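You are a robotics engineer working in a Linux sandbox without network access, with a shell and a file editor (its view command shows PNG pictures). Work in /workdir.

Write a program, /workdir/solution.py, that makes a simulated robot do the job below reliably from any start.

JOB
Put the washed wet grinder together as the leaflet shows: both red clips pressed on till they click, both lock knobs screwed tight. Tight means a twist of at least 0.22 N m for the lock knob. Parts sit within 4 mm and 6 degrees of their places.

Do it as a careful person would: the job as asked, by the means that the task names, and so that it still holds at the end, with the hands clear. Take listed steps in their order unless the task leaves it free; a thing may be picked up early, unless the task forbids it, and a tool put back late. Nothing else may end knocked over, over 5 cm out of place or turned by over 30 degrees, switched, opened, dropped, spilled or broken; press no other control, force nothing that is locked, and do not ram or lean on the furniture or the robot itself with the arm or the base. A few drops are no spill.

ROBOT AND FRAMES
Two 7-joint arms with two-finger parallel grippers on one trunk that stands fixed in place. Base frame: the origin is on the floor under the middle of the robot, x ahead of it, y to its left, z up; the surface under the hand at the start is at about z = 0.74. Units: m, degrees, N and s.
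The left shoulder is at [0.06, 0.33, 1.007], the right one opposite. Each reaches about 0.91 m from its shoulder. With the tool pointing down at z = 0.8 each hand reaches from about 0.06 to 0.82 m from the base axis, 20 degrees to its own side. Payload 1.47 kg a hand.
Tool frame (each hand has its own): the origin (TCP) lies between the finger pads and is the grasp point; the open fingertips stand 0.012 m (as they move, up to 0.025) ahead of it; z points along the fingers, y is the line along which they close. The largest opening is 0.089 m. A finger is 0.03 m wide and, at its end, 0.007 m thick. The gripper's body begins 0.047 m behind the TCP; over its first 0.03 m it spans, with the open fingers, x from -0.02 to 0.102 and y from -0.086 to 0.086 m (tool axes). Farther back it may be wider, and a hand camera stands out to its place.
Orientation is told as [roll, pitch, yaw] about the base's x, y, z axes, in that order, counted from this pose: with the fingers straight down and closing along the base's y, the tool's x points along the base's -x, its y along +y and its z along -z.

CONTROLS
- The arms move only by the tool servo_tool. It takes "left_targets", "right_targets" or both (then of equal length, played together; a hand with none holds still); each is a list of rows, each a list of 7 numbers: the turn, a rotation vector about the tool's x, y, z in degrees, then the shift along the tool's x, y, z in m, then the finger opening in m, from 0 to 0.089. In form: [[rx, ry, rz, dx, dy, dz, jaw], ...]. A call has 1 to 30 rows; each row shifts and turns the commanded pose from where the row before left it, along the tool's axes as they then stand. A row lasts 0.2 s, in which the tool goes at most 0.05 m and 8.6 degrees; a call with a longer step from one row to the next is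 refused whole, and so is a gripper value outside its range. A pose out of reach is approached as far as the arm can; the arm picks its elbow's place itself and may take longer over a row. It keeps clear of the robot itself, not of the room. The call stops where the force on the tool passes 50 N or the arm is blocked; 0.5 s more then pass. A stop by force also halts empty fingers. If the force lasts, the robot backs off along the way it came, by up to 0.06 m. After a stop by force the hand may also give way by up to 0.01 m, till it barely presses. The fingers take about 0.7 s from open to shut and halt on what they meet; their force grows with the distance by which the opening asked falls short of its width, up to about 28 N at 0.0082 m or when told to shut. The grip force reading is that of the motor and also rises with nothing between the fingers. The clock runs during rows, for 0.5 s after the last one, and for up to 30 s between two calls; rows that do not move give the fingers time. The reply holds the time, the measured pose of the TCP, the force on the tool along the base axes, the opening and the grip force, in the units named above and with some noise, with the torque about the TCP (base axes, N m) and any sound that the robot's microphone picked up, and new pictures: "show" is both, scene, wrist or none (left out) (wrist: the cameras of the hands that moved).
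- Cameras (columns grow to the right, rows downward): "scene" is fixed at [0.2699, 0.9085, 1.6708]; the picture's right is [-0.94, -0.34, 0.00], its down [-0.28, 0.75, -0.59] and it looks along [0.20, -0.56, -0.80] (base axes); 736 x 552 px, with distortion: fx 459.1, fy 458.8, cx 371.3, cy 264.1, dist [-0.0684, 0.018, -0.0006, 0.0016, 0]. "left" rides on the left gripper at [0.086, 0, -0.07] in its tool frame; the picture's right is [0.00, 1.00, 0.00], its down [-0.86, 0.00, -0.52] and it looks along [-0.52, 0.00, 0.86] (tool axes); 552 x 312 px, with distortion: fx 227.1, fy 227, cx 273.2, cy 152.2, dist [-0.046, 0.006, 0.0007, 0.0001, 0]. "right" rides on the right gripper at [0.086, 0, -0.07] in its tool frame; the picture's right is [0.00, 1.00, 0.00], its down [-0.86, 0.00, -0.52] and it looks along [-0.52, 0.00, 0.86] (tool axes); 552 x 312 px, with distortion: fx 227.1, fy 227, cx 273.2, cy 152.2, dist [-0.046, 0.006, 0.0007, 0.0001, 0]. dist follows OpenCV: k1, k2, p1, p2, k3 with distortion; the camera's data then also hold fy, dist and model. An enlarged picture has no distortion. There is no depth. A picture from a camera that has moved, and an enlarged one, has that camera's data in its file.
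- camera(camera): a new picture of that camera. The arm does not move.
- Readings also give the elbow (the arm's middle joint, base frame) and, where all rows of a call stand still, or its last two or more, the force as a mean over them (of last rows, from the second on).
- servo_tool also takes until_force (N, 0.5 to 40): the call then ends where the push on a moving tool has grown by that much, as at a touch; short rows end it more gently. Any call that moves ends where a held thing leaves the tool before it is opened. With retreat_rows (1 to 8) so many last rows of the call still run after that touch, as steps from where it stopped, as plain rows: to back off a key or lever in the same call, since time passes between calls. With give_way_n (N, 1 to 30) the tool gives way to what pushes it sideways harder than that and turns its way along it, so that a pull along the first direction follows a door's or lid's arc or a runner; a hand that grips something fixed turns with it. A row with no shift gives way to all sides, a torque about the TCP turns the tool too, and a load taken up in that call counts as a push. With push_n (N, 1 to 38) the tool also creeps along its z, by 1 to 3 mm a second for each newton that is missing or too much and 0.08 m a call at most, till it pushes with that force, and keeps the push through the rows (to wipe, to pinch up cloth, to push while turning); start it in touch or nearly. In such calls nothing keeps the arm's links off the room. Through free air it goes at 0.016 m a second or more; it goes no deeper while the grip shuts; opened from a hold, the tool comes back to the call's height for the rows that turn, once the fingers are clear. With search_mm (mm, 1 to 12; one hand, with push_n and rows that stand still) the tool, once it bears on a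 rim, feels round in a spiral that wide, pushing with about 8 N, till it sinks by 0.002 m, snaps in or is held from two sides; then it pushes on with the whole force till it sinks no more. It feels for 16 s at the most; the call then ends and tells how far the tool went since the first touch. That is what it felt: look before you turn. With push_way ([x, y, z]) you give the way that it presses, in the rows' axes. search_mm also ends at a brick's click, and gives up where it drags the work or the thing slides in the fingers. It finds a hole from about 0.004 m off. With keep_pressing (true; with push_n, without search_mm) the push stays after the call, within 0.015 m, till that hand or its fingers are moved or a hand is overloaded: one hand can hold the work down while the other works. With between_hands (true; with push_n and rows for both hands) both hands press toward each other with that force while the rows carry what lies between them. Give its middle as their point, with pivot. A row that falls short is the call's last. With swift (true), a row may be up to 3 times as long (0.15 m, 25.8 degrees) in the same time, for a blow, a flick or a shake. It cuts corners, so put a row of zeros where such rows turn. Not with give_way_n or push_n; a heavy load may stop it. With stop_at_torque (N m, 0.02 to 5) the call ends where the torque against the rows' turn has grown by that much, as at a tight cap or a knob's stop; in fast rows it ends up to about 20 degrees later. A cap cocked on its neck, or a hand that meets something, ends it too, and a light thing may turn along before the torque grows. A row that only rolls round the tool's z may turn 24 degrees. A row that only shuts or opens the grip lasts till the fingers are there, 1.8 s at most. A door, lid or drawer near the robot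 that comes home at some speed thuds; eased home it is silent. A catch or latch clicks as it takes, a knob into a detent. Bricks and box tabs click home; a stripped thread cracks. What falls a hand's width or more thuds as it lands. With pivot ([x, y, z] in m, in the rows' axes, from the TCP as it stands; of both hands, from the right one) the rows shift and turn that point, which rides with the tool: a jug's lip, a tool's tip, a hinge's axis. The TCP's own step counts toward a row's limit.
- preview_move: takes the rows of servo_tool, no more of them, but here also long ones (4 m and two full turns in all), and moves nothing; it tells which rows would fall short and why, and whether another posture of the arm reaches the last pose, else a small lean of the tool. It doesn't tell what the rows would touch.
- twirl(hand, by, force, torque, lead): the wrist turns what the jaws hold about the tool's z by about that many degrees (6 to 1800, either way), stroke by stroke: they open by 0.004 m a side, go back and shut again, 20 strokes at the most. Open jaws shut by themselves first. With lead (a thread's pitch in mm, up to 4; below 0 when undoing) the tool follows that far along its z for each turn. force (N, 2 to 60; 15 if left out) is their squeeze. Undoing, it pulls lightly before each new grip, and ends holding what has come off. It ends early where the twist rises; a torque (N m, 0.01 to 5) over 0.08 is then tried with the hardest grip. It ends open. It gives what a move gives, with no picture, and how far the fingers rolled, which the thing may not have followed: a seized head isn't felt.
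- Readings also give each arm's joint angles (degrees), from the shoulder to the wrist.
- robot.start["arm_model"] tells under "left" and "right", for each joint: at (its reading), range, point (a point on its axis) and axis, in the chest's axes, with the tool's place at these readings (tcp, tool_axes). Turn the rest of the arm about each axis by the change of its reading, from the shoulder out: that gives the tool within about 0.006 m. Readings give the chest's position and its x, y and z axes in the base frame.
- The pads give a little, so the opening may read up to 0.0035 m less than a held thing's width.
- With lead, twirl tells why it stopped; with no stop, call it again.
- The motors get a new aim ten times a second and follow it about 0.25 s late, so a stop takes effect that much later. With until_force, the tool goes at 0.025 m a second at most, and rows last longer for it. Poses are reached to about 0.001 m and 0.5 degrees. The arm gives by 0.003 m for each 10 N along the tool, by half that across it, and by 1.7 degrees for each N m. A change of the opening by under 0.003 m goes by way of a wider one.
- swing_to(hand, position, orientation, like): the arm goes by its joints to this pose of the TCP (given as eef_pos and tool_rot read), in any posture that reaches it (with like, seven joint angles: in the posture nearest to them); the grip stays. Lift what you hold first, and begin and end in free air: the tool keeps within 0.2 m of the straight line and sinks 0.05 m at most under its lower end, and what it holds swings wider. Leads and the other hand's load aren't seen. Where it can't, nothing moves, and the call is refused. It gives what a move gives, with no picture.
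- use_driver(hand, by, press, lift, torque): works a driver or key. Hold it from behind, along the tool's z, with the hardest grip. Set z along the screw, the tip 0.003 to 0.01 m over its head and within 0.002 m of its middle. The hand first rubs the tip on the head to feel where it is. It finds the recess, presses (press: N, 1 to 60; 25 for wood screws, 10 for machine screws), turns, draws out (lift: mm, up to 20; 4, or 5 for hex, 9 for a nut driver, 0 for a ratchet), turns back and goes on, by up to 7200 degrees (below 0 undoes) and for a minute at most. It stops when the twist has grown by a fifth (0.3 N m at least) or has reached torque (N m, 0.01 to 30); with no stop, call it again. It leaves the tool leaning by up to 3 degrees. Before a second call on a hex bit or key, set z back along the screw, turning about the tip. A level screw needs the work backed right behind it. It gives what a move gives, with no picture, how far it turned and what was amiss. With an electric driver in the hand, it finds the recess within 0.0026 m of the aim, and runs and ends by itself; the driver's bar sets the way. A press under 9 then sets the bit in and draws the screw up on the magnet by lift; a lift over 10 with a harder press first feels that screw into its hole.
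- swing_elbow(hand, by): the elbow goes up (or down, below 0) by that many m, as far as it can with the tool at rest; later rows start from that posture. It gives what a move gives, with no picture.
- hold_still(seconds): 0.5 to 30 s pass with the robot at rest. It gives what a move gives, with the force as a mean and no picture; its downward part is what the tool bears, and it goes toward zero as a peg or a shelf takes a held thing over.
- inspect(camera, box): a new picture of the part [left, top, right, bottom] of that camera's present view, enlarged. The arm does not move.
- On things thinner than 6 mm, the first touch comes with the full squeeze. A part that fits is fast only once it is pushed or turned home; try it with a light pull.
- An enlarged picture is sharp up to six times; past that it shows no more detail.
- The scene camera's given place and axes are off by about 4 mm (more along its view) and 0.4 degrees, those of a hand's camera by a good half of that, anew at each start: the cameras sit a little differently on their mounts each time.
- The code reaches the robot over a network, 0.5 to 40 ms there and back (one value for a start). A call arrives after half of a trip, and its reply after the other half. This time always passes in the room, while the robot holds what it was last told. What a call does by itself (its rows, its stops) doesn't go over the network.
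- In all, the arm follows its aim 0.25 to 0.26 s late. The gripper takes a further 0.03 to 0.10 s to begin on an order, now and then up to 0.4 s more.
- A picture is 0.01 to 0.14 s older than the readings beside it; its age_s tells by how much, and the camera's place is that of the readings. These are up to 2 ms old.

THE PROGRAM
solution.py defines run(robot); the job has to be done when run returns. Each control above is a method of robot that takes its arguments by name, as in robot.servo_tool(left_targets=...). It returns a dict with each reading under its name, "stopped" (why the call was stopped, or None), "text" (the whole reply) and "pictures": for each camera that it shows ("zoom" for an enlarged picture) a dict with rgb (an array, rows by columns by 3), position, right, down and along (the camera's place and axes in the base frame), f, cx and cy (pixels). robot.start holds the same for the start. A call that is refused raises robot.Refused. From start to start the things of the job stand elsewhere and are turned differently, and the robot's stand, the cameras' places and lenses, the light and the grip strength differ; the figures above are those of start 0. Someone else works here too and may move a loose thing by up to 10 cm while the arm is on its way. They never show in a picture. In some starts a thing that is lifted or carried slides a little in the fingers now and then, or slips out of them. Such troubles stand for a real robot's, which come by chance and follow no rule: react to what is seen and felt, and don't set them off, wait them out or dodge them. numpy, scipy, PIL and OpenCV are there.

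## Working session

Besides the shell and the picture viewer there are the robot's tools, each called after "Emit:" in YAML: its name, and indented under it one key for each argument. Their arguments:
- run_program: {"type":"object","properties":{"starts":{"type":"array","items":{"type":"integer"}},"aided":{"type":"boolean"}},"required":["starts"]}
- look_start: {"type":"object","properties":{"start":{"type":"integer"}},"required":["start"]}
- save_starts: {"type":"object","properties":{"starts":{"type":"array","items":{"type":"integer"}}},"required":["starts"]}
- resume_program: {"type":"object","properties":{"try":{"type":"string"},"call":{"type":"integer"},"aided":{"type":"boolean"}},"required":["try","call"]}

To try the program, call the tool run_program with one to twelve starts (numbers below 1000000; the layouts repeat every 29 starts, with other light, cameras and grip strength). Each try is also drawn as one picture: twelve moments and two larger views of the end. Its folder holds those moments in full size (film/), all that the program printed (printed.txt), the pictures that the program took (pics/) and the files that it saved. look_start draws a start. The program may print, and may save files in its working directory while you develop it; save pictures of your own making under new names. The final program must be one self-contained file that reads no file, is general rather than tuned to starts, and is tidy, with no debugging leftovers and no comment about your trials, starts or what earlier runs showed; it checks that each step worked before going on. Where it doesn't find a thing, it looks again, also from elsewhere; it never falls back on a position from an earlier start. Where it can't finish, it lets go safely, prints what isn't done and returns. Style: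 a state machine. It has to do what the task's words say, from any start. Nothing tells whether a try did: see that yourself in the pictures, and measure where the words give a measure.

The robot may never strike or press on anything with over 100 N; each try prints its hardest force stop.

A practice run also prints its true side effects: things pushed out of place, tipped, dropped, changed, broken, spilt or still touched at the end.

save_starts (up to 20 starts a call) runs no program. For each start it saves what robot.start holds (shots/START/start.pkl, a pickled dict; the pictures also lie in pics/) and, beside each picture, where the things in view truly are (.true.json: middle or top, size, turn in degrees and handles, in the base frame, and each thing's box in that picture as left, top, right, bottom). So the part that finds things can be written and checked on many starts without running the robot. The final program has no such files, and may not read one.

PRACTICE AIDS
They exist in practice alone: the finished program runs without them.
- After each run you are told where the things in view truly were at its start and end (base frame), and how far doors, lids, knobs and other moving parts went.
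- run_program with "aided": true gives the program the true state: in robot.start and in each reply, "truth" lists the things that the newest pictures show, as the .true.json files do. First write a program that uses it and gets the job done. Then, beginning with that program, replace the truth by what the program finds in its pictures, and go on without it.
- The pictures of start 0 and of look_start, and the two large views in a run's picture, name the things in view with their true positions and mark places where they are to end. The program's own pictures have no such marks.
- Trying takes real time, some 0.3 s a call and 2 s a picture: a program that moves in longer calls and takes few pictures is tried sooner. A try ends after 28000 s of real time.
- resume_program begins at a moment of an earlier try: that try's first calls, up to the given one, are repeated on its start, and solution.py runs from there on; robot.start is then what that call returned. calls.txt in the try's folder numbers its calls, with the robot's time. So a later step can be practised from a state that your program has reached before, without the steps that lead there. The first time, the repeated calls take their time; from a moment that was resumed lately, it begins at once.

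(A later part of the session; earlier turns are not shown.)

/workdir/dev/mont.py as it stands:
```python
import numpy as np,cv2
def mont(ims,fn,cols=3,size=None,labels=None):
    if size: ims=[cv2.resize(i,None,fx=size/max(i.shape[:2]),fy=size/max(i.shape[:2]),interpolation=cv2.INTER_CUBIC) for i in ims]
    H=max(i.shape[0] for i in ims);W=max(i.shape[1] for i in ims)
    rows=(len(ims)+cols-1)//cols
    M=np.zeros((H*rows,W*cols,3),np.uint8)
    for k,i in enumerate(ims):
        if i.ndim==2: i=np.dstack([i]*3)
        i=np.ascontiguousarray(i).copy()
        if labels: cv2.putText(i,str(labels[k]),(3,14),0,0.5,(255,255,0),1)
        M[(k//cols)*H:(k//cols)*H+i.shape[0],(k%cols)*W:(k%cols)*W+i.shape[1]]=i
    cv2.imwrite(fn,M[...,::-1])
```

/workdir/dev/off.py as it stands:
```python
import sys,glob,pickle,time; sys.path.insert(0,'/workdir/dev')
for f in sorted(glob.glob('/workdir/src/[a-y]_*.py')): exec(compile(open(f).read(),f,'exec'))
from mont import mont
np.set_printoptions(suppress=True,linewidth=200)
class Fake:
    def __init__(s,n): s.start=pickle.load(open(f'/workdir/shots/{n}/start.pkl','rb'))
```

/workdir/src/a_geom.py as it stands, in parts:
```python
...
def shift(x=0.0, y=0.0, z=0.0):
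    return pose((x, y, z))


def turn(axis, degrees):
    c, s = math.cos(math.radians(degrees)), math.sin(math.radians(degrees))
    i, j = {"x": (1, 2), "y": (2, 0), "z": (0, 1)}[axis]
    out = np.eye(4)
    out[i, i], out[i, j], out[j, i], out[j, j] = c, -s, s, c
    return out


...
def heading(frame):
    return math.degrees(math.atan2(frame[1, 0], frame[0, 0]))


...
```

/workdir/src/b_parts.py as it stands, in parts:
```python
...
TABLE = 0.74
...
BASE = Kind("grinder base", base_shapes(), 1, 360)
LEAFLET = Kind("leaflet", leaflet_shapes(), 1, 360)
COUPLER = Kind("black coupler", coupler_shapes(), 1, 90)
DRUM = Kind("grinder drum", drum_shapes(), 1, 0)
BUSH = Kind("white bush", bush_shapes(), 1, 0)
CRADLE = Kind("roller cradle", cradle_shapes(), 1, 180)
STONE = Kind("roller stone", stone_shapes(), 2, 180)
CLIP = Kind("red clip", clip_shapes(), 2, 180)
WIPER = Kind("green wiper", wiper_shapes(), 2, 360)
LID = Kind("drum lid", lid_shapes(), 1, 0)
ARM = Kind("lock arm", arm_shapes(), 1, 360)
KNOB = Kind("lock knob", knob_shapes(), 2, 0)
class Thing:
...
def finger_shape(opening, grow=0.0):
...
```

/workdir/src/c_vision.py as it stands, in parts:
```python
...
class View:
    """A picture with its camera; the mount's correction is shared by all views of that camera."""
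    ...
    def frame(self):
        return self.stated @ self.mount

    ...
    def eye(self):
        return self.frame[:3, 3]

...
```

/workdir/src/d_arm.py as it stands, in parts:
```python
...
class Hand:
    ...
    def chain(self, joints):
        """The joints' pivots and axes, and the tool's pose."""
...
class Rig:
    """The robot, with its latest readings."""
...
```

View /workdir/pics/a.png

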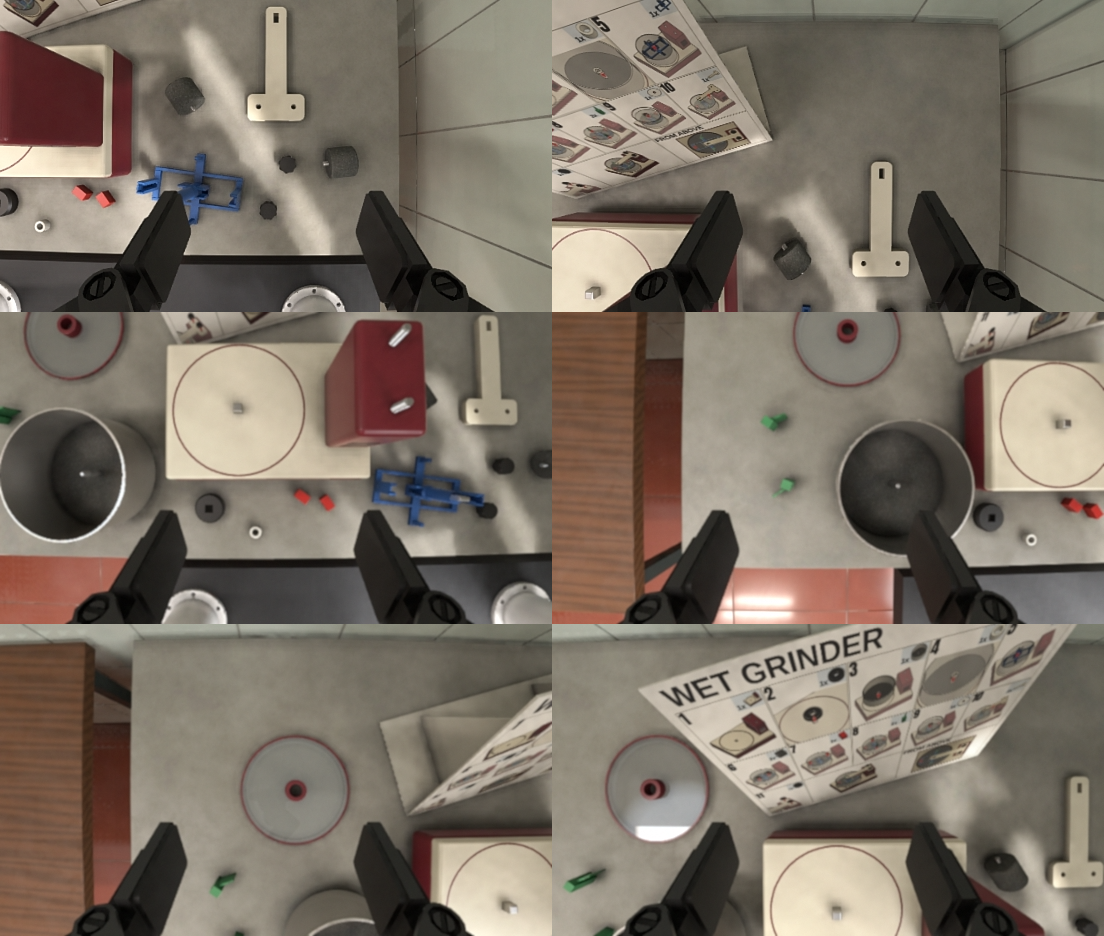

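Emit:
run_program:
  starts: [0,2,3,4,5,6,7]
  aided: true

```text
start 0: the program ran to its end; ended at 76 s after 56 calls; force stops 0; side effects: none; picture: runs/012_start0/film.png
truly, at the start (base frame, m): black coupler middle [0.283, 0.078, 0.748], turned -94.0 degrees; grinder drum middle [0.319, 0.51, 0.795], turned -96.0 degrees; white bush middle [0.227, 0.139, 0.746], turned -31.0 degrees; roller cradle middle [0.301, -0.171, 0.799], turned -81.0 degrees; roller stone middle [0.634, 0.033, 0.768], turned 146.0 degrees; green wiper middle [0.216, 0.666, 0.762], turned -53.0 degrees; roller stone middle [0.483, -0.36, 0.768], turned -71.0 degrees; green wiper middle [0.553, 0.69, 0.762], turned -95.0 degrees; drum lid middle [0.574, 0.484, 0.752], turned -179.0 degrees; lock arm middle [0.594, -0.15, 0.746], turned -84.0 degrees; red clip middle [0.3, 0.287, 0.749], turned -77.0 degrees; red clip middle [0.403, -0.037, 0.749], turned -56.0 degrees; lock knob middle [0.351, -0.343, 0.751], turned 172.0 degrees; lock knob middle [0.451, -0.127, 0.751], turned -144.0 degrees; grinder base middle [0.45, 0.184, 0.864], turned -90.0 degrees
truly, at the end (base frame, m): black coupler middle [0.283, 0.078, 0.748], turned -94.0 degrees; grinder drum middle [0.319, 0.51, 0.795], turned -96.0 degrees; white bush middle [0.227, 0.139, 0.746], turned -31.0 degrees; roller cradle middle [0.301, -0.171, 0.799], turned -81.0 degrees; roller stone middle [0.634, 0.033, 0.768], turned 146.0 degrees; green wiper middle [0.216, 0.666, 0.762], turned -53.0 degrees; roller stone middle [0.483, -0.36, 0.768], turned -71.0 degrees; green wiper middle [0.553, 0.69, 0.762], turned -95.0 degrees; drum lid middle [0.574, 0.484, 0.752], turned -179.0 degrees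; lock arm middle [0.594, -0.15, 0.746], turned -84.0 degrees; red clip middle [0.3, 0.287, 0.749], turned -77.0 degrees; red clip middle [0.403, -0.037, 0.749], turned -56.0 degrees; lock knob middle [0.351, -0.343, 0.751], turned 172.0 degrees; lock knob middle [0.451, -0.127, 0.751], turned -144.0 degrees; grinder base middle [0.45, 0.184, 0.864], turned -90.0 degrees

start 2: the program ran to its end; ended at 76 s after 56 calls; force stops 0; side effects: none; picture: runs/012_start2/film.png
truly, at the start (base frame, m): black coupler middle [0.31, 0.29, 0.748], turned -78.0 degrees; grinder drum middle [0.383, 0.45, 0.795], turned -96.0 degrees; white bush middle [0.284, 0.112, 0.746], turned -81.0 degrees; roller cradle middle [0.349, -0.202, 0.799], turned -89.0 degrees; roller stone middle [0.476, -0.084, 0.768], turned 88.0 degrees; green wiper middle [0.668, 0.653, 0.762], turned -64.0 degrees; roller stone middle [0.487, -0.235, 0.768], turned 84.0 degrees; green wiper middle [0.306, 0.617, 0.762], turned -74.0 degrees; drum lid middle [0.629, 0.471, 0.752], turned -88.0 degrees; lock arm middle [0.651, -0.18, 0.746], turned 115.0 degrees; red clip middle [0.357, 0.025, 0.749], turned 156.0 degrees; red clip middle [0.299, -0.022, 0.749], turned 111.0 degrees; lock knob middle [0.398, -0.355, 0.751], turned -13.0 degrees; lock knob middle [0.478, -0.342, 0.751], turned 92.0 degrees; grinder base middle [0.5, 0.134, 0.864], turned -90.0 degrees
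truly, at the end (base frame, m): black coupler middle [0.31, 0.29, 0.748], turned -78.0 degrees; grinder drum middle [0.383, 0.45, 0.795], turned -96.0 degrees; white bush middle [0.284, 0.112, 0.746], turned -81.0 degrees; roller cradle middle [0.349, -0.202, 0.799], turned -89.0 degrees; roller stone middle [0.476, -0.084, 0.768], turned 88.0 degrees; green wiper middle [0.668, 0.653, 0.762], turned -64.0 degrees; roller stone middle [0.487, -0.235, 0.768], turned 84.0 degrees; green wiper middle [0.306, 0.617, 0.762], turned -74.0 degrees; drum lid middle [0.629, 0.471, 0.752], turned -88.0 degrees; lock arm middle [0.651, -0.18, 0.746], turned 115.0 degrees; red clip middle [0.357, 0.025, 0.749], turned 156.0 degrees; red clip middle [0.299, -0.022, 0.749], turned 111.0 degrees; lock knob middle [0.398, -0.355, 0.751], turned -13.0 degrees; lock knob middle [0.478, -0.342, 0.751], turned 92.0 degrees; grinder base middle [0.5, 0.134, 0.864], turned -90.0 degrees

start 3: the program ran to its end; ended at 74 s after 56 calls; force stops 0; side effects: none; picture: runs/012_start3/film.png
truly, at the start (base frame, m): black coupler middle [0.36, 0.229, 0.748], turned -174.0 degrees; grinder drum middle [0.415, 0.528, 0.795], turned -99.0 degrees; white bush middle [0.366, 0.115, 0.746], turned 82.0 degrees; roller cradle middle [0.429, -0.138, 0.799], turned -93.0 degrees; roller stone middle [0.355, -0.285, 0.768], turned 139.0 degrees; roller stone middle [0.572, -0.279, 0.768], turned -115.0 degrees; green wiper middle [0.338, 0.708, 0.762], turned -139.0 degrees; drum lid middle [0.673, 0.615, 0.752], turned -167.0 degrees; lock arm middle [0.803, -0.077, 0.746], turned -156.0 degrees; red clip middle [0.38, 0.052, 0.749], turned -91.0 degrees; red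 clip middle [0.345, 0.005, 0.749], turned 62.0 degrees; lock knob middle [0.621, -0.099, 0.751], turned 18.0 degrees; lock knob middle [0.589, -0.166, 0.751], turned -4.0 degrees; grinder base middle [0.55, 0.184, 0.864], turned -90.0 degrees
truly, at the end (base frame, m): black coupler middle [0.36, 0.229, 0.748], turned -174.0 degrees; grinder drum middle [0.415, 0.528, 0.795], turned -99.0 degrees; white bush middle [0.366, 0.115, 0.746], turned 82.0 degrees; roller cradle middle [0.429, -0.138, 0.799], turned -93.0 degrees; roller stone middle [0.355, -0.285, 0.768], turned 139.0 degrees; green wiper middle [0.453, 0.703, 0.762], turned -140.0 degrees; roller stone middle [0.572, -0.279, 0.768], turned -115.0 degrees; green wiper middle [0.338, 0.708, 0.762], turned -139.0 degrees; drum lid middle [0.673, 0.615, 0.752], turned -167.0 degrees; lock arm middle [0.803, -0.077, 0.746], turned -156.0 degrees; red clip middle [0.38, 0.052, 0.749], turned -91.0 degrees; red clip middle [0.345, 0.005, 0.749], turned 62.0 degrees; lock knob middle [0.621, -0.099, 0.751], turned 18.0 degrees; lock knob middle [0.589, -0.166, 0.751], turned -4.0 degrees; grinder base middle [0.55, 0.184, 0.864], turned -90.0 degrees

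start 4: the program ran to its end; ended at 74 s after 55 calls; force stops 0; side effects: none; picture: runs/012_start4/film.png
truly, at the start (base frame, m): black coupler middle [0.316, 0.295, 0.748], turned 4.0 degrees; grinder drum middle [0.384, 0.467, 0.795], turned -98.0 degrees; white bush middle [0.338, 0.184, 0.746], turned -92.0 degrees; roller cradle middle [0.338, -0.214, 0.799], turned -91.0 degrees; roller stone middle [0.462, -0.119, 0.768], turned -89.0 degrees; green wiper middle [0.594, 0.679, 0.762], turned -21.0 degrees; roller stone middle [0.325, -0.015, 0.768], turned -35.0 degrees; green wiper middle [0.533, 0.729, 0.762], turned -159.0 degrees; drum lid middle [0.626, 0.471, 0.752], turned -90.0 degrees; lock arm middle [0.673, -0.159, 0.746], turned -16.0 degrees; red clip middle [0.307, 0.127, 0.749], turned 108.0 degrees; red clip middle [0.387, -0.095, 0.749], turned -76.0 degrees; lock knob middle [0.478, -0.238, 0.751], turned -20.0 degrees; lock knob middle [0.596, -0.314, 0.751], turned 91.0 degrees; grinder base middle [0.5, 0.134, 0.864], turned -90.0 degrees; leaflet middle [0.854, 0.177, 0.873], turned -89.0 degrees
truly, at the end (base frame, m): black coupler middle [0.316, 0.295, 0.748], turned 4.0 degrees; grinder drum middle [0.384, 0.467, 0.795], turned -98.0 degrees; white bush middle [0.338, 0.184, 0.746], turned -92.0 degrees; roller cradle middle [0.338, -0.214, 0.799], turned -91.0 degrees; roller stone middle [0.462, -0.119, 0.768], turned -89.0 degrees; green wiper middle [0.594, 0.679, 0.762], turned -21.0 degrees; roller stone middle [0.325, -0.015, 0.768], turned -35.0 degrees; green wiper middle [0.533, 0.729, 0.762], turned -159.0 degrees; drum lid middle [0.626, 0.471, 0.752], turned -90.0 degrees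; lock arm middle [0.673, -0.159, 0.746], turned -16.0 degrees; red clip middle [0.307, 0.127, 0.749], turned 108.0 degrees; red clip middle [0.387, -0.095, 0.749], turned -76.0 degrees; lock knob middle [0.478, -0.238, 0.751], turned -20.0 degrees; lock knob middle [0.596, -0.314, 0.751], turned 91.0 degrees; grinder base middle [0.5, 0.134, 0.864], turned -90.0 degrees
no ik [ 0.31357772 -0.214       0.90911483]

start 5: the program ran to its end; ended at 74 s after 56 calls; force stops 0; side effects: none; picture: runs/012_start5/film.png
truly, at the start (base frame, m): black coupler middle [0.309, 0.308, 0.748], turned -103.0 degrees; grinder drum middle [0.352, 0.497, 0.795], turned -89.0 degrees; white bush middle [0.298, 0.245, 0.746], turned -84.0 degrees; roller cradle middle [0.338, -0.167, 0.799], turned -87.0 degrees; roller stone middle [0.458, -0.12, 0.768], turned -90.0 degrees; green wiper middle [0.469, 0.775, 0.762], turned -10.0 degrees; roller stone middle [0.713, -0.005, 0.768], turned 158.0 degrees; green wiper middle [0.449, 0.699, 0.762], turned -85.0 degrees; drum lid middle [0.593, 0.505, 0.752], turned -83.0 degrees; lock arm middle [0.668, -0.197, 0.746], turned -130.0 degrees; red clip middle [0.336, 0.102, 0.749], turned 107.0 degrees; red clip middle [0.335, -0.02, 0.749], turned 67.0 degrees; lock knob middle [0.404, -0.308, 0.751], turned -53.0 degrees; lock knob middle [0.422, -0.425, 0.751], turned 67.0 degrees; grinder base middle [0.5, 0.134, 0.864], turned -90.0 degrees
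truly, at the end (base frame, m): black coupler middle [0.309, 0.308, 0.748], turned -103.0 degrees; grinder drum middle [0.352, 0.497, 0.795], turned -89.0 degrees; white bush middle [0.298, 0.245, 0.746], turned -84.0 degrees; roller cradle middle [0.338, -0.167, 0.799], turned -87.0 degrees; roller stone middle [0.458, -0.12, 0.768], turned -90.0 degrees; green wiper middle [0.469, 0.775, 0.762], turned -10.0 degrees; roller stone middle [0.713, -0.005, 0.768], turned 158.0 degrees; green wiper middle [0.449, 0.699, 0.762], turned -85.0 degrees; drum lid middle [0.593, 0.505, 0.752], turned -83.0 degrees; lock arm middle [0.668, -0.197, 0.746], turned -130.0 degrees; red clip middle [0.336, 0.102, 0.749], turned 107.0 degrees; red clip middle [0.335, -0.02, 0.749], turned 67.0 degrees; lock knob middle [0.404, -0.308, 0.751], turned -53.0 degrees; lock knob middle [0.422, -0.425, 0.751], turned 67.0 degrees; grinder base middle [0.5, 0.134, 0.864], turned -90.0 degrees

start 6: the program ran to its end; ended at 74 s after 56 calls; force stops 0; side effects: none; picture: runs/012_start6/film.png
truly, at the start (base frame, m): black coupler middle [0.358, 0.288, 0.748], turned 6.0 degrees; grinder drum middle [0.43, 0.485, 0.795], turned -98.0 degrees; white bush middle [0.405, 0.13, 0.746], turned -129.0 degrees; roller cradle middle [0.393, -0.139, 0.799], turned -89.0 degrees; roller stone middle [0.56, -0.229, 0.768], turned 67.0 degrees; roller stone middle [0.417, -0.313, 0.768], turned 176.0 degrees; green wiper middle [0.413, 0.642, 0.762], turned 109.0 degrees; drum lid middle [0.78, 0.559, 0.752], turned 9.0 degrees; lock arm middle [0.745, -0.175, 0.746], turned -144.0 degrees; red clip middle [0.377, -0.022, 0.749], turned 1.0 degrees; red clip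 middle [0.348, 0.089, 0.749], turned 1.0 degrees; lock knob middle [0.334, -0.319, 0.751], turned 180.0 degrees; lock knob middle [0.57, -0.05, 0.751], turned -85.0 degrees; grinder base middle [0.55, 0.184, 0.864], turned -90.0 degrees
truly, at the end (base frame, m): black coupler middle [0.358, 0.288, 0.748], turned 6.0 degrees; grinder drum middle [0.43, 0.485, 0.795], turned -98.0 degrees; white bush middle [0.405, 0.13, 0.746], turned -129.0 degrees; roller cradle middle [0.393, -0.139, 0.799], turned -89.0 degrees; roller stone middle [0.56, -0.229, 0.768], turned 67.0 degrees; green wiper middle [0.397, 0.757, 0.762], turned 109.0 degrees; roller stone middle [0.417, -0.313, 0.768], turned 176.0 degrees; drum lid middle [0.78, 0.559, 0.752], turned 9.0 degrees; lock arm middle [0.745, -0.175, 0.746], turned -144.0 degrees; red clip middle [0.377, -0.022, 0.749], turned 1.0 degrees; red clip middle [0.348, 0.089, 0.749], turned 1.0 degrees; lock knob middle [0.334, -0.319, 0.751], turned 180.0 degrees; lock knob middle [0.57, -0.05, 0.751], turned -85.0 degrees; grinder base middle [0.55, 0.184, 0.864], turned -90.0 degrees; leaflet middle [0.837, 0.192, 0.873], turned -90.0 degrees

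start 7: the program ran to its end; ended at 76 s after 56 calls; force stops 1, the hardest at 52 N; side effects: none; picture: runs/012_start7/film.png
truly, at the start (base frame, m): black coupler middle [0.277, 0.384, 0.748], turned -96.0 degrees; grinder drum middle [0.323, 0.548, 0.795], turned -90.0 degrees; roller cradle middle [0.281, -0.08, 0.799], turned -88.0 degrees; roller stone middle [0.419, -0.015, 0.768], turned -93.0 degrees; green wiper middle [0.288, 0.874, 0.762], turned 136.0 degrees; roller stone middle [0.421, -0.246, 0.768], turned -157.0 degrees; drum lid middle [0.574, 0.61, 0.752], turned 70.0 degrees; lock arm middle [0.54, -0.063, 0.746], turned -87.0 degrees; red clip middle [0.274, 0.138, 0.749], turned -111.0 degrees; red clip middle [0.228, 0.148, 0.749], turned 15.0 degrees; lock knob middle [0.418, -0.118, 0.751], turned 127.0 degrees; lock knob middle [0.569, -0.268, 0.751], turned 98.0 degrees; grinder base middle [0.45, 0.234, 0.864], turned -90.0 degrees
truly, at the end (base frame, m): black coupler middle [0.277, 0.384, 0.748], turned -96.0 degrees; grinder drum middle [0.323, 0.548, 0.795], turned -90.0 degrees; roller cradle middle [0.281, -0.08, 0.799], turned -88.0 degrees; roller stone middle [0.419, -0.015, 0.768], turned -93.0 degrees; green wiper middle [0.288, 0.874, 0.762], turned 136.0 degrees; roller stone middle [0.421, -0.246, 0.768], turned -157.0 degrees; green wiper middle [0.399, 0.735, 0.762], turned 56.0 degrees; drum lid middle [0.574, 0.61, 0.752], turned 70.0 degrees; lock arm middle [0.54, -0.063, 0.746], turned -87.0 degrees; red clip middle [0.274, 0.138, 0.749], turned -111.0 degrees; red clip middle [0.228, 0.148, 0.749], turned 15.0 degrees; lock knob middle [0.418, -0.118, 0.751], turned 127.0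 degrees; lock knob middle [0.569, -0.268, 0.751], turned 98.0 degrees; grinder base middle [0.45, 0.234, 0.864], turned -90.0 degrees
right stopped in row 17 (right hand): the force on the tool passed its limit at 52 N (the readings are from after the stop); the commanded pose is now the measured one 0.03315082089944003
```

```bash
ls /workdir/runs
```

```text
002_start0
003_start0
004_start0
005_start0
006_start0
007_start0
008_start0
009_start0
010_start1
011_start1
012_start0
012_start2
012_start3
012_start4
012_start5
012_start6
012_start7
```

Emit:
run_program:
  starts: [8,9,10,11,12,13,14]
  aided: true

```text
start 8: the program ran to its end; ended at 74 s after 56 calls; force stops 1, the hardest at 50 N; side effects: none; picture: runs/013_start8/film.png
truly, at the start (base frame, m): black coupler middle [0.407, 0.207, 0.748], turned 14.0 degrees; grinder drum middle [0.469, 0.577, 0.795], turned -78.0 degrees; white bush middle [0.443, 0.134, 0.746], turned 13.0 degrees; roller cradle middle [0.459, -0.08, 0.799], turned -85.0 degrees; roller stone middle [0.779, 0.052, 0.768], turned -133.0 degrees; green wiper middle [0.405, 0.793, 0.762], turned -141.0 degrees; roller stone middle [0.393, -0.238, 0.768], turned 164.0 degrees; green wiper middle [0.616, 0.76, 0.762], turned 151.0 degrees; drum lid middle [0.736, 0.53, 0.752], turned -179.0 degrees; lock arm middle [0.733, -0.159, 0.746], turned -173.0 degrees; red clip middle [0.402, 0.123, 0.749], turned -15.0 degrees; red clip middle [0.447, 0.078, 0.749], turned -88.0 degrees; lock knob middle [0.611, -0.328, 0.751], turned -35.0 degrees; lock knob middle [0.489, -0.261, 0.751], turned -101.0 degrees; grinder base middle [0.6, 0.234, 0.864], turned -90.0 degrees
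truly, at the end (base frame, m): black coupler middle [0.407, 0.207, 0.748], turned 14.0 degrees; grinder drum middle [0.469, 0.577, 0.795], turned -78.0 degrees; white bush middle [0.443, 0.134, 0.746], turned 13.0 degrees; roller cradle middle [0.459, -0.08, 0.799], turned -85.0 degrees; roller stone middle [0.779, 0.052, 0.768], turned -133.0 degrees; green wiper middle [0.405, 0.793, 0.762], turned -141.0 degrees; roller stone middle [0.393, -0.238, 0.768], turned 164.0 degrees; green wiper middle [0.616, 0.76, 0.762], turned 151.0 degrees; drum lid middle [0.736, 0.53, 0.752], turned -179.0 degrees; lock arm middle [0.733, -0.159, 0.746], turned -173.0 degrees; red clip middle [0.402, 0.123, 0.749], turned -15.0 degrees; red clip middle [0.447, 0.078, 0.749], turned -88.0 degrees; lock knob middle [0.611, -0.328, 0.751], turned -35.0 degrees; lock knob middle [0.489, -0.261, 0.751], turned -101.0 degrees; grinder base middle [0.6, 0.234, 0.864], turned -90.0 degrees
right stopped in row 16 (right hand): the force on the tool passed its limit at 50 N (the readings are from after the stop); the commanded pose is now the measured one 0.06028364168972027

start 9: the program ran to its end; ended at 75 s after 56 calls; force stops 0; side effects: none; picture: runs/013_start9/film.png
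truly, at the start (base frame, m): black coupler middle [0.268, 0.066, 0.748], turned 92.0 degrees; grinder drum middle [0.353, 0.515, 0.795], turned -90.0 degrees; white bush middle [0.22, 0.252, 0.746], turned 109.0 degrees; roller cradle middle [0.299, -0.106, 0.799], turned -87.0 degrees; roller stone middle [0.36, -0.299, 0.768], turned -92.0 degrees; green wiper middle [0.57, 0.71, 0.762], turned 157.0 degrees; roller stone middle [0.64, 0.047, 0.768], turned 82.0 degrees; green wiper middle [0.389, 0.778, 0.762], turned -13.0 degrees; drum lid middle [0.602, 0.545, 0.752], turned -90.0 degrees; lock arm middle [0.542, -0.131, 0.746], turned -23.0 degrees; red clip middle [0.284, 0.127, 0.749], turned 178.0 degrees; red clip middle [0.299, 0.274, 0.749], turned 122.0 degrees; lock knob middle [0.496, -0.272, 0.751], turned -135.0 degrees; lock knob middle [0.287, -0.291, 0.751], turned -176.0 degrees; grinder base middle [0.45, 0.184, 0.864], turned -90.0 degrees
truly, at the end (base frame, m): black coupler middle [0.268, 0.066, 0.748], turned 92.0 degrees; grinder drum middle [0.353, 0.515, 0.795], turned -90.0 degrees; white bush middle [0.22, 0.252, 0.746], turned 109.0 degrees; roller cradle middle [0.257, -0.068, 0.799], turned -86.0 degrees; roller stone middle [0.36, -0.299, 0.768], turned -92.0 degrees; green wiper middle [0.57, 0.71, 0.762], turned 157.0 degrees; roller stone middle [0.64, 0.047, 0.768], turned 82.0 degrees; green wiper middle [0.389, 0.778, 0.762], turned -13.0 degrees; drum lid middle [0.602, 0.545, 0.752], turned -90.0 degrees; lock arm middle [0.542, -0.131, 0.746], turned -23.0 degrees; red clip middle [0.284, 0.127, 0.749], turned 178.0 degrees; red clip middle [0.299, 0.274, 0.749], turned 122.0 degrees; lock knob middle [0.496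, -0.272, 0.751], turned -135.0 degrees; lock knob middle [0.287, -0.291, 0.751], turned -176.0 degrees; grinder base middle [0.45, 0.184, 0.864], turned -90.0 degrees

start 10: the program ran to its end; ended at 76 s after 56 calls; force stops 0; side effects: none; picture: runs/013_start10/film.png
truly, at the start (base frame, m): black coupler middle [0.261, 0.284, 0.748], turned 174.0 degrees; grinder drum middle [0.34, 0.51, 0.795], turned -90.0 degrees; white bush middle [0.268, 0.367, 0.746], turned -94.0 degrees; roller cradle middle [0.287, -0.126, 0.799], turned -83.0 degrees; roller stone middle [0.439, -0.382, 0.768], turned -80.0 degrees; green wiper middle [0.279, 0.708, 0.762], turned -150.0 degrees; roller stone middle [0.418, -0.172, 0.768], turned -81.0 degrees; green wiper middle [0.544, 0.765, 0.762], turned -90.0 degrees; drum lid middle [0.585, 0.528, 0.752], turned -93.0 degrees; lock arm middle [0.59, -0.239, 0.746], turned -174.0 degrees; red clip middle [0.309, 0.148, 0.749], turned 10.0 degrees; red clip middle [0.288, 0.042, 0.749], turned 71.0 degrees; lock knob middle [0.288, -0.288, 0.751], turned 163.0 degrees; lock knob middle [0.466, -0.061, 0.751], turned 141.0 degrees; grinder base middle [0.45, 0.184, 0.864], turned -90.0 degrees
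truly, at the end (base frame, m): black coupler middle [0.261, 0.284, 0.748], turned 174.0 degrees; grinder drum middle [0.34, 0.51, 0.795], turned -90.0 degrees; white bush middle [0.268, 0.367, 0.746], turned -94.0 degrees; roller cradle middle [0.287, -0.126, 0.799], turned -83.0 degrees; roller stone middle [0.439, -0.382, 0.768], turned -80.0 degrees; green wiper middle [0.279, 0.708, 0.762], turned -150.0 degrees; roller stone middle [0.418, -0.172, 0.768], turned -81.0 degrees; green wiper middle [0.544, 0.765, 0.762], turned -90.0 degrees; drum lid middle [0.585, 0.528, 0.752], turned -93.0 degrees; lock arm middle [0.59, -0.239, 0.746], turned -174.0 degrees; red clip middle [0.309, 0.148, 0.749], turned 10.0 degrees; red clip middle [0.288, 0.042, 0.749], turned 71.0 degrees; lock knob middle [0.288, -0.288, 0.751], turned 163.0 degrees; lock knob middle [0.466, -0.061, 0.751], turned 141.0 degrees; grinder base middle [0.45, 0.184, 0.864], turned -90.0 degrees

start 11: the program ran to its end; ended at 73 s after 56 calls; force stops 0; side effects: none; picture: runs/013_start11/film.png
truly, at the start (base frame, m): black coupler middle [0.318, 0.223, 0.748], turned 38.0 degrees; grinder drum middle [0.355, 0.477, 0.795], turned -92.0 degrees; white bush middle [0.337, 0.106, 0.746], turned -37.0 degrees; roller cradle middle [0.385, -0.202, 0.799], turned -81.0 degrees; roller stone middle [0.536, -0.034, 0.768], turned 88.0 degrees; green wiper middle [0.505, 0.554, 0.762], turned -172.0 degrees; roller stone middle [0.523, -0.371, 0.768], turned 28.0 degrees; green wiper middle [0.346, 0.795, 0.762], turned 24.0 degrees; drum lid middle [0.732, 0.551, 0.752], turned 153.0 degrees; lock arm middle [0.701, -0.186, 0.746], turned 111.0 degrees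; red clip middle [0.267, 0.083, 0.749], turned -59.0 degrees; red clip middle [0.431, -0.013, 0.749], turned 116.0 degrees; lock knob middle [0.423, -0.38, 0.751], turned -145.0 degrees; lock knob middle [0.37, -0.053, 0.751], turned -69.0 degrees; grinder base middle [0.5, 0.184, 0.864], turned -90.0 degrees
truly, at the end (base frame, m): black coupler middle [0.318, 0.223, 0.748], turned 38.0 degrees; grinder drum middle [0.355, 0.477, 0.795], turned -92.0 degrees; white bush middle [0.337, 0.106, 0.746], turned -37.0 degrees; roller cradle middle [0.385, -0.202, 0.799], turned -81.0 degrees; roller stone middle [0.536, -0.034, 0.768], turned 88.0 degrees; green wiper middle [0.505, 0.554, 0.762], turned -172.0 degrees; roller stone middle [0.523, -0.371, 0.768], turned 28.0 degrees; green wiper middle [0.346, 0.795, 0.762], turned 24.0 degrees; drum lid middle [0.732, 0.551, 0.752], turned 153.0 degrees; lock arm middle [0.701, -0.186, 0.746], turned 111.0 degrees; red clip middle [0.267, 0.083, 0.749], turned -59.0 degrees; red clip middle [0.431, -0.013, 0.749], turned 116.0 degrees; lock knob middle [0.423, -0.38, 0.751], turned -145.0 degrees; lock knob middle [0.37, -0.053, 0.751], turned -69.0 degrees; grinder base middle [0.5, 0.184, 0.864], turned -90.0 degrees; leaflet middle [0.764, 0.167, 0.873], turned -86.0 degrees

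start 12: the program ran to its end; ended at 76 s after 56 calls; force stops 0; side effects: none; picture: runs/013_start12/film.png
truly, at the start (base frame, m): black coupler middle [0.337, 0.179, 0.748], turned 94.0 degrees; grinder drum middle [0.373, 0.485, 0.795], turned -96.0 degrees; white bush middle [0.318, 0.022, 0.746], turned 149.0 degrees; roller cradle middle [0.338, -0.135, 0.799], turned -90.0 degrees; roller stone middle [0.674, -0.013, 0.768], turned 84.0 degrees; green wiper middle [0.373, 0.742, 0.762], turned 75.0 degrees; roller stone middle [0.343, -0.353, 0.768], turned -173.0 degrees; green wiper middle [0.425, 0.679, 0.762], turned -167.0 degrees; drum lid middle [0.711, 0.565, 0.752], turned 23.0 degrees; lock arm middle [0.699, -0.219, 0.746], turned 16.0 degrees; red clip middle [0.275, 0.259, 0.749], turned -175.0 degrees; red clip middle [0.307, 0.063, 0.749], turned 103.0 degrees; lock knob middle [0.533, -0.229, 0.751], turned 81.0 degrees; lock knob middle [0.497, -0.086, 0.751], turned -142.0 degrees; grinder base middle [0.5, 0.134, 0.864], turned -90.0 degrees
truly, at the end (base frame, m): black coupler middle [0.337, 0.179, 0.748], turned 94.0 degrees; grinder drum middle [0.373, 0.485, 0.795], turned -96.0 degrees; white bush middle [0.318, 0.022, 0.746], turned 149.0 degrees; roller cradle middle [0.338, -0.135, 0.799], turned -90.0 degrees; roller stone middle [0.674, -0.013, 0.768], turned 84.0 degrees; green wiper middle [0.373, 0.742, 0.762], turned 75.0 degrees; roller stone middle [0.343, -0.353, 0.768], turned -173.0 degrees; green wiper middle [0.425, 0.679, 0.762], turned -167.0 degrees; drum lid middle [0.711, 0.565, 0.752], turned 23.0 degrees; lock arm middle [0.699, -0.219, 0.746], turned 16.0 degrees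; red clip middle [0.275, 0.259, 0.749], turned -175.0 degrees; red clip middle [0.307, 0.063, 0.749], turned 103.0 degrees; lock knob middle [0.533, -0.229, 0.751], turned 81.0 degrees; lock knob middle [0.497, -0.086, 0.751], turned -142.0 degrees; grinder base middle [0.5, 0.134, 0.864], turned -90.0 degrees

start 13: the program ran to its end; ended at 74 s after 56 calls; force stops 1, the hardest at 50 N; side effects: none; picture: runs/013_start13/film.png
truly, at the start (base frame, m): black coupler middle [0.424, 0.312, 0.748], turned -12.0 degrees; grinder drum middle [0.495, 0.57, 0.795], turned -88.0 degrees; white bush middle [0.434, 0.407, 0.746], turned 151.0 degrees; roller cradle middle [0.435, -0.09, 0.799], turned -85.0 degrees; roller stone middle [0.558, -0.02, 0.768], turned -90.0 degrees; green wiper middle [0.481, 0.799, 0.762], turned -174.0 degrees; roller stone middle [0.61, -0.347, 0.768], turned -153.0 degrees; green wiper middle [0.441, 0.737, 0.762], turned 32.0 degrees; drum lid middle [0.824, 0.664, 0.752], turned 89.0 degrees; lock arm middle [0.722, -0.105, 0.746], turned -2.0 degrees; red clip middle [0.432, 0.157, 0.749], turned 16.0 degrees; red clip middle [0.437, 0.089, 0.749], turned 146.0 degrees; lock knob middle [0.58, -0.249, 0.751], turned 33.0 degrees; lock knob middle [0.651, -0.242, 0.751], turned -105.0 degrees; grinder base middle [0.6, 0.234, 0.864], turned -90.0 degrees
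truly, at the end (base frame, m): black coupler middle [0.424, 0.312, 0.748], turned -12.0 degrees; grinder drum middle [0.495, 0.57, 0.795], turned -88.0 degrees; white bush middle [0.434, 0.407, 0.746], turned 151.0 degrees; roller cradle middle [0.435, -0.09, 0.799], turned -85.0 degrees; roller stone middle [0.558, -0.02, 0.768], turned -90.0 degrees; green wiper middle [0.481, 0.799, 0.762], turned -174.0 degrees; roller stone middle [0.61, -0.347, 0.768], turned -153.0 degrees; green wiper middle [0.441, 0.737, 0.762], turned 32.0 degrees; drum lid middle [0.824, 0.664, 0.752], turned 89.0 degrees; lock arm middle [0.722, -0.105, 0.746], turned -2.0 degrees; red clip middle [0.432, 0.157, 0.749], turned 16.0 degrees; red clip middle [0.437, 0.089, 0.749], turned 146.0 degrees; lock knob middle [0.58, -0.249, 0.751], turned 33.0 degrees; lock knob middle [0.651, -0.242, 0.751], turned -105.0 degrees; grinder base middle [0.6, 0.234, 0.864], turned -90.0 degrees
right stopped in row 15 (right hand): the arm was blocked (forearm on something outside); the commanded pose is now the measured one 0.047910635642866906
right stopped in row 16 (right hand): the force on the tool passed its limit at 50 N (the readings are from after the stop); the commanded pose is now the measured one 0.05913203876738833

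start 14: the program ran to its end; ended at 73 s after 53 calls; force stops 0; side effects: none; picture: runs/013_start14/film.png
truly, at the start (base frame, m): black coupler middle [0.417, 0.257, 0.748], turned -107.0 degrees; grinder drum middle [0.465, 0.495, 0.795], turned -99.0 degrees; white bush middle [0.425, 0.129, 0.746], turned -84.0 degrees; roller cradle middle [0.438, -0.152, 0.799], turned -92.0 degrees; roller stone middle [0.57, -0.087, 0.768], turned -79.0 degrees; green wiper middle [0.445, 0.691, 0.762], turned -73.0 degrees; roller stone middle [0.574, -0.185, 0.768], turned -79.0 degrees; green wiper middle [0.694, 0.684, 0.762], turned 171.0 degrees; drum lid middle [0.783, 0.46, 0.752], turned 2.0 degrees; lock arm middle [0.68, -0.184, 0.746], turned -90.0 degrees; red clip middle [0.385, 0.007, 0.749], turned 149.0 degrees; red clip middle [0.434, 0.195, 0.749], turned 91.0 degrees; lock knob middle [0.452, -0.43, 0.751], turned 109.0 degrees; lock knob middle [0.56, -0.368, 0.751], turned -137.0 degrees; grinder base middle [0.6, 0.134, 0.864], turned -90.0 degrees
truly, at the end (base frame, m): black coupler middle [0.417, 0.257, 0.748], turned -107.0 degrees; grinder drum middle [0.465, 0.495, 0.795], turned -99.0 degrees; white bush middle [0.425, 0.129, 0.746], turned -84.0 degrees; roller cradle middle [0.438, -0.152, 0.799], turned -92.0 degrees; roller stone middle [0.57, -0.087, 0.768], turned -79.0 degrees; green wiper middle [0.445, 0.691, 0.762], turned -73.0 degrees; roller stone middle [0.574, -0.185, 0.768], turned -79.0 degrees; green wiper middle [0.694, 0.684, 0.762], turned 171.0 degrees; drum lid middle [0.783, 0.46, 0.752], turned 2.0 degrees; lock arm middle [0.68, -0.184, 0.746], turned -90.0 degrees; red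 clip middle [0.385, 0.007, 0.749], turned 149.0 degrees; red clip middle [0.434, 0.195, 0.749], turned 91.0 degrees; lock knob middle [0.452, -0.43, 0.751], turned 109.0 degrees; lock knob middle [0.56, -0.368, 0.751], turned -137.0 degrees; grinder base middle [0.6, 0.134, 0.864], turned -90.0 degrees; leaflet middle [0.899, 0.075, 0.873], turned -102.0 degrees
no ik [0.59997894 0.00899233 1.07772451]
```

```bash
cd /workdir; cat runs/012_start7/calls.txt | cut -c1-160 | head -24; ls runs/012_start7 runs/012_start7/film
```

```text
1 5.6 s servo_tool
2 11.2 s servo_tool
3 11.9 s servo_tool
4 12.0 s camera
5 14.3 s servo_tool
6 15.1 s servo_tool
7 15.1 s camera
8 17.7 s servo_tool
9 19.4 s servo_tool
10 20.2 s servo_tool
11 20.2 s inspect
12 23.6 s servo_tool
13 24.3 s servo_tool
14 24.4 s inspect
15 29.9 s servo_tool
16 30.7 s servo_tool
17 30.7 s inspect
18 34.6 s servo_tool
19 36.4 s servo_tool
20 37.1 s servo_tool
21 37.1 s camera
22 40.5 s servo_tool
23 41.2 s servo_tool
24 41.2 s camera
runs/012_start7:
calls.txt
film
film.png
pics
printed.txt
solution.py
z.pkl

runs/012_start7/film:
00_0s.png
01_6s.png
02_11s.png
03_24s.png
04_30s.png
05_36s.png
06_44s.png
07_50s.png
08_56s.png
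09_66s.png
10_75s.png
11_76s.png
```

```bash
cd /workdir; python3 - <<'E'
exec(open('/workdir/dev/off.py').read())
for r in ('013_start13','013_start8','012_start7'):
    S,T,log=pickle.load(open(f'runs/{r}/z.pkl','rb'))
    rig=Rig(Fake(int(r.split('start')[1])))
    for side,q,tool in log[:9]:
        h=getattr(rig,side);pv=h.chain(q)[0]
        print(r,side,np.degrees(q).round(0),tool[:3,3].round(3),'elbow',pv[3].round(2),'wrist',pv[5].round(2))
E
ls runs/013_start13/film
```

```text
013_start13 left [ -3. -36.  -0. 127.  -0.  89.  -4.] [0.35  0.35  1.099] elbow [-0.07  0.32  1.28] wrist [0.27 0.34 1.35]
013_start13 right [ 45. -43. -17. 141. -22.  68. -45.] [ 0.381 -0.224  1.061] elbow [-0.04 -0.46  1.26] wrist [ 0.25 -0.27  1.28]
013_start13 right [ 33.   5. -14. 105. -14.  41.  28.] [ 0.645 -0.15   1.075] elbow [ 0.13 -0.3   1.29] wrist [ 0.46 -0.19  1.25]
013_start13 right [ 43. -17.  -6. 126. -17.  55.  45.] [ 0.447 -0.089  1.049] elbow [ 0.04 -0.36  1.3 ] wrist [ 0.31 -0.14  1.26]
013_start13 right [ 38. -15.   0. 149. -31.  30.  63.] [ 0.41  -0.091  0.911] elbow [ 0.04 -0.34  1.3 ] wrist [ 0.28 -0.16  1.12]
013_start13 right [ 29.  -8.  -2. 130.  -0.  57. 117.] [ 0.435 -0.139  0.942] elbow [ 0.07 -0.33  1.3 ] wrist [ 0.37 -0.17  1.19]
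013_start13 right [ 39.  -5.  -6. 122.   9.  58. -62.] [ 0.435 -0.054  0.985] elbow [ 0.08 -0.32  1.3 ] wrist [ 0.37 -0.13  1.22]
013_start13 right [  0. -41. -21. 129. -16.  90.  -1.] [ 0.299 -0.488  1.091] elbow [-0.09 -0.35  1.26] wrist [ 0.23 -0.46  1.34]
013_start13 left [  6. -63.  24. 152.  11.  60.  20.] [0.325 0.181 1.077] elbow [-0.18  0.33  1.18] wrist [0.14 0.21 1.25]
013_start8 left [ -5. -36.   1. 127.   1.  89.  -5.] [0.35  0.35  1.101] elbow [-0.07  0.32  1.28] wrist [0.28 0.34 1.35]
013_start8 right [ 11. -64.   8. 155.  -1.  58.  17.] [ 0.343 -0.25   1.075] elbow [-0.18 -0.37  1.18] wrist [ 0.15 -0.27  1.25]
013_start8 right [  1.   6.  19. 104. -18.  42.  30.] [ 0.647 -0.151  1.076] elbow [ 0.14 -0.31  1.29] wrist [ 0.46 -0.19  1.25]
013_start8 right [  9. -14.  25. 123.  -7.  53.  38.] [ 0.467 -0.078  1.047] elbow [ 0.03 -0.31  1.3 ] wrist [ 0.33 -0.12  1.26]
013_start8 right [  6. -11.  32. 145. -20.  26.  55.] [ 0.435 -0.081  0.909] elbow [ 0.04 -0.3   1.3 ] wrist [ 0.29 -0.14  1.11]
013_start8 right [ -2.  -3.  28. 124.   2.  58. 115.] [ 0.459 -0.13   0.943] elbow [ 0.09 -0.31  1.3 ] wrist [ 0.39 -0.16  1.19]
013_start8 right [  5.  -0.  27. 116.  10.  59. -63.] [ 0.46  -0.044  0.986] elbow [ 0.1 -0.3  1.3] wrist [ 0.39 -0.12  1.22]
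013_start8 right [-33. -37.   1. 129.  -2.  87. -16.] [ 0.301 -0.489  1.091] elbow [-0.05 -0.26  1.27] wrist [ 0.24 -0.44  1.34]
013_start8 left [  5. -64.  25. 152.  13.  61.  19.] [0.323 0.179 1.076] elbow [-0.18  0.33  1.18] wrist [0.13 0.2  1.25]
012_start7 left [ 26. -39. -19. 127. -12.  90.  10.] [0.349 0.35  1.1  ] elbow [-0.06  0.41  1.27] wrist [0.28 0.36 1.35]
012_start7 right [  7. -64.  11. 155.   3.  58.  13.] [ 0.344 -0.251  1.076] elbow [-0.18 -0.35  1.18] wrist [ 0.15 -0.27  1.25]
012_start7 right [ -5.   5.  26. 106. -18.  42.  30.] [ 0.642 -0.151  1.073] elbow [ 0.13 -0.31  1.29] wrist [ 0.46 -0.19  1.25]
012_start7 right [ 18. -43.  30. 140.   7.  64.  41.] [ 0.295 -0.078  1.05 ] elbow [-0.11 -0.36  1.25] wrist [ 0.16 -0.13  1.26]
012_start7 right [ 23. -46.  44. 164.  12.  40.  52.] [ 0.257 -0.08   0.911] elbow [-0.12 -0.37  1.24] wrist [ 0.11 -0.14  1.11]
012_start7 right [ -2. -43.  39. 150.  27.  68. 108.] [ 0.28  -0.128  0.941] elbow [-0.11 -0.29  1.25] wrist [ 0.21 -0.15  1.19]
012_start7 right [ 39. -28.   8. 142.  13.  59. -50.] [ 0.282 -0.045  0.987] elbow [-0.02 -0.38  1.29] wrist [ 0.22 -0.14  1.22]
012_start7 right [-14. -42. -12. 130. -13.  92.   0.] [ 0.271 -0.494  1.1  ] elbow [-0.1  -0.3   1.26] wrist [ 0.21 -0.45  1.34]
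012_start7 left [ 29. -57.  10. 152. -11.  60.  40.] [0.323 0.18  1.076] elbow [-0.14  0.43  1.21] wrist [0.15 0.23 1.26]
00_0s.png
01_6s.png
02_14s.png
03_19s.png
04_28s.png
05_35s.png
06_47s.png
07_53s.png
08_59s.png
09_64s.png
10_73s.png
11_74s.png
```

View /workdir/runs/013_start13/film.png

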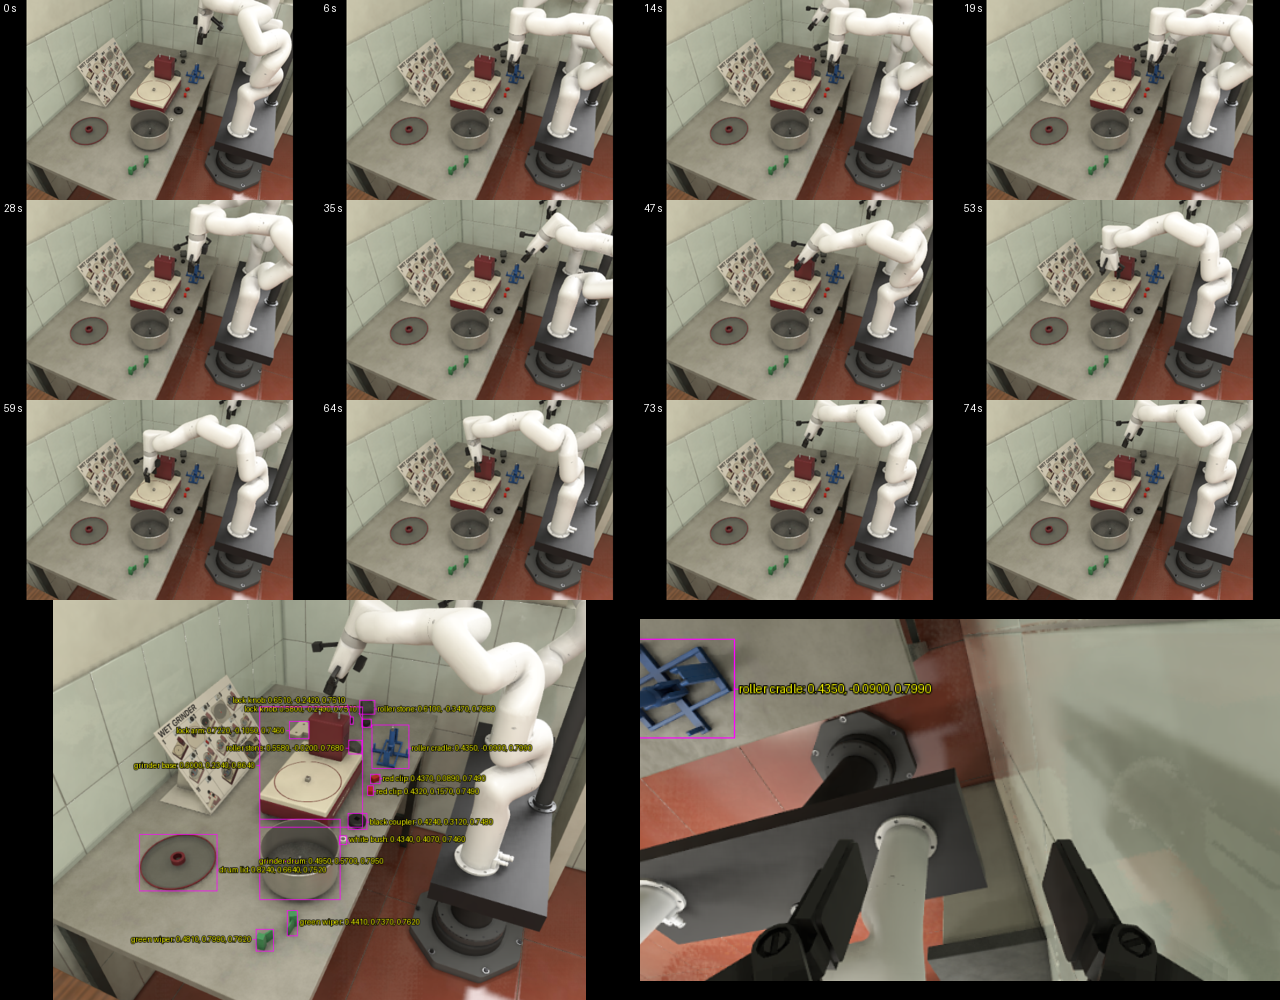

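```bash
cd /workdir; cat >> dev/off.py <<'E'
KINDS={k.name:k for k in (BASE,LEAFLET,COUPLER,DRUM,BUSH,CRADLE,STONE,CLIP,WIPER,LID,ARM,KNOB)}
def truth_frame(t):
    off={'grinder base':(0.047,0),'green wiper':(0.005,0.012),'lock arm':(0.0875,0),'leaflet':(0,0.0965)}.get(t['name'],(0,0))
    return shift(*t['centre'][:2],TABLE)@turn('z',t['yaw'])@shift(-off[0],-off[1])
def load(n):
    d=glob.glob(f'/workdir/runs/01[123]_start{n}/z.pkl')[0]
    S,T,log=pickle.load(open(d,'rb'))
    mounts={'left':np.eye(4),'right':np.eye(4)};V=[]
    for tag,side,pic,tool,w in S:
        v=View(pic,mounts[side]);v.tool=tool;v.screens=[(finger_shape(w,1.2),tool)];v.tag=tag;v.side=side;V.append(v)
    things=[Thing(KINDS[t['name']],truth_frame(t)) for t in T]
    if n==9: things=[t for t in things if not(t.kind is CRADLE and t.frame[0,3]>0.28)]
    return V,things,log
E
python3 - <<'E'
exec(open('/workdir/dev/off.py').read())
ims=[]
for n in range(15):
    V,things,log=load(n)
    print(n,len(things),[t.frame[:2,3].round(2).tolist()+[round(heading(t.frame))] for t in things if t.kind is LEAFLET],end='; ')
    sv=[v for v in V if v.tag=='survey']
    ims.append(sv[0 if n%2 else 2].rgb)
mont(ims,'pics/a.png',3,size=440)
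E
```

```text
0 16 [[0.72, 0.37, -90]]; 1 16 [[0.64, 0.15, -74]]; 2 16 [[0.77, 0.18, -87]]; 3 16 [[0.82, 0.27, -91]]; 4 16 [[0.76, 0.18, -89]]; 5 16 [[0.75, 0.27, -89]]; 6 16 [[0.74, 0.19, -90]]; 7 16 [[0.72, 0.23, -91]]; 8 16 [[0.87, 0.31, -90]]; 9 16 [[0.72, 0.26, -90]]; 10 16 [[0.72, 0.23, -87]]; 11 16 [[0.67, 0.16, -86]]; 12 16 [[0.76, 0.16, -91]]; 13 16 [[0.86, 0.25, -88]]; 14 16 [[0.8, 0.1, -102]]; 
```

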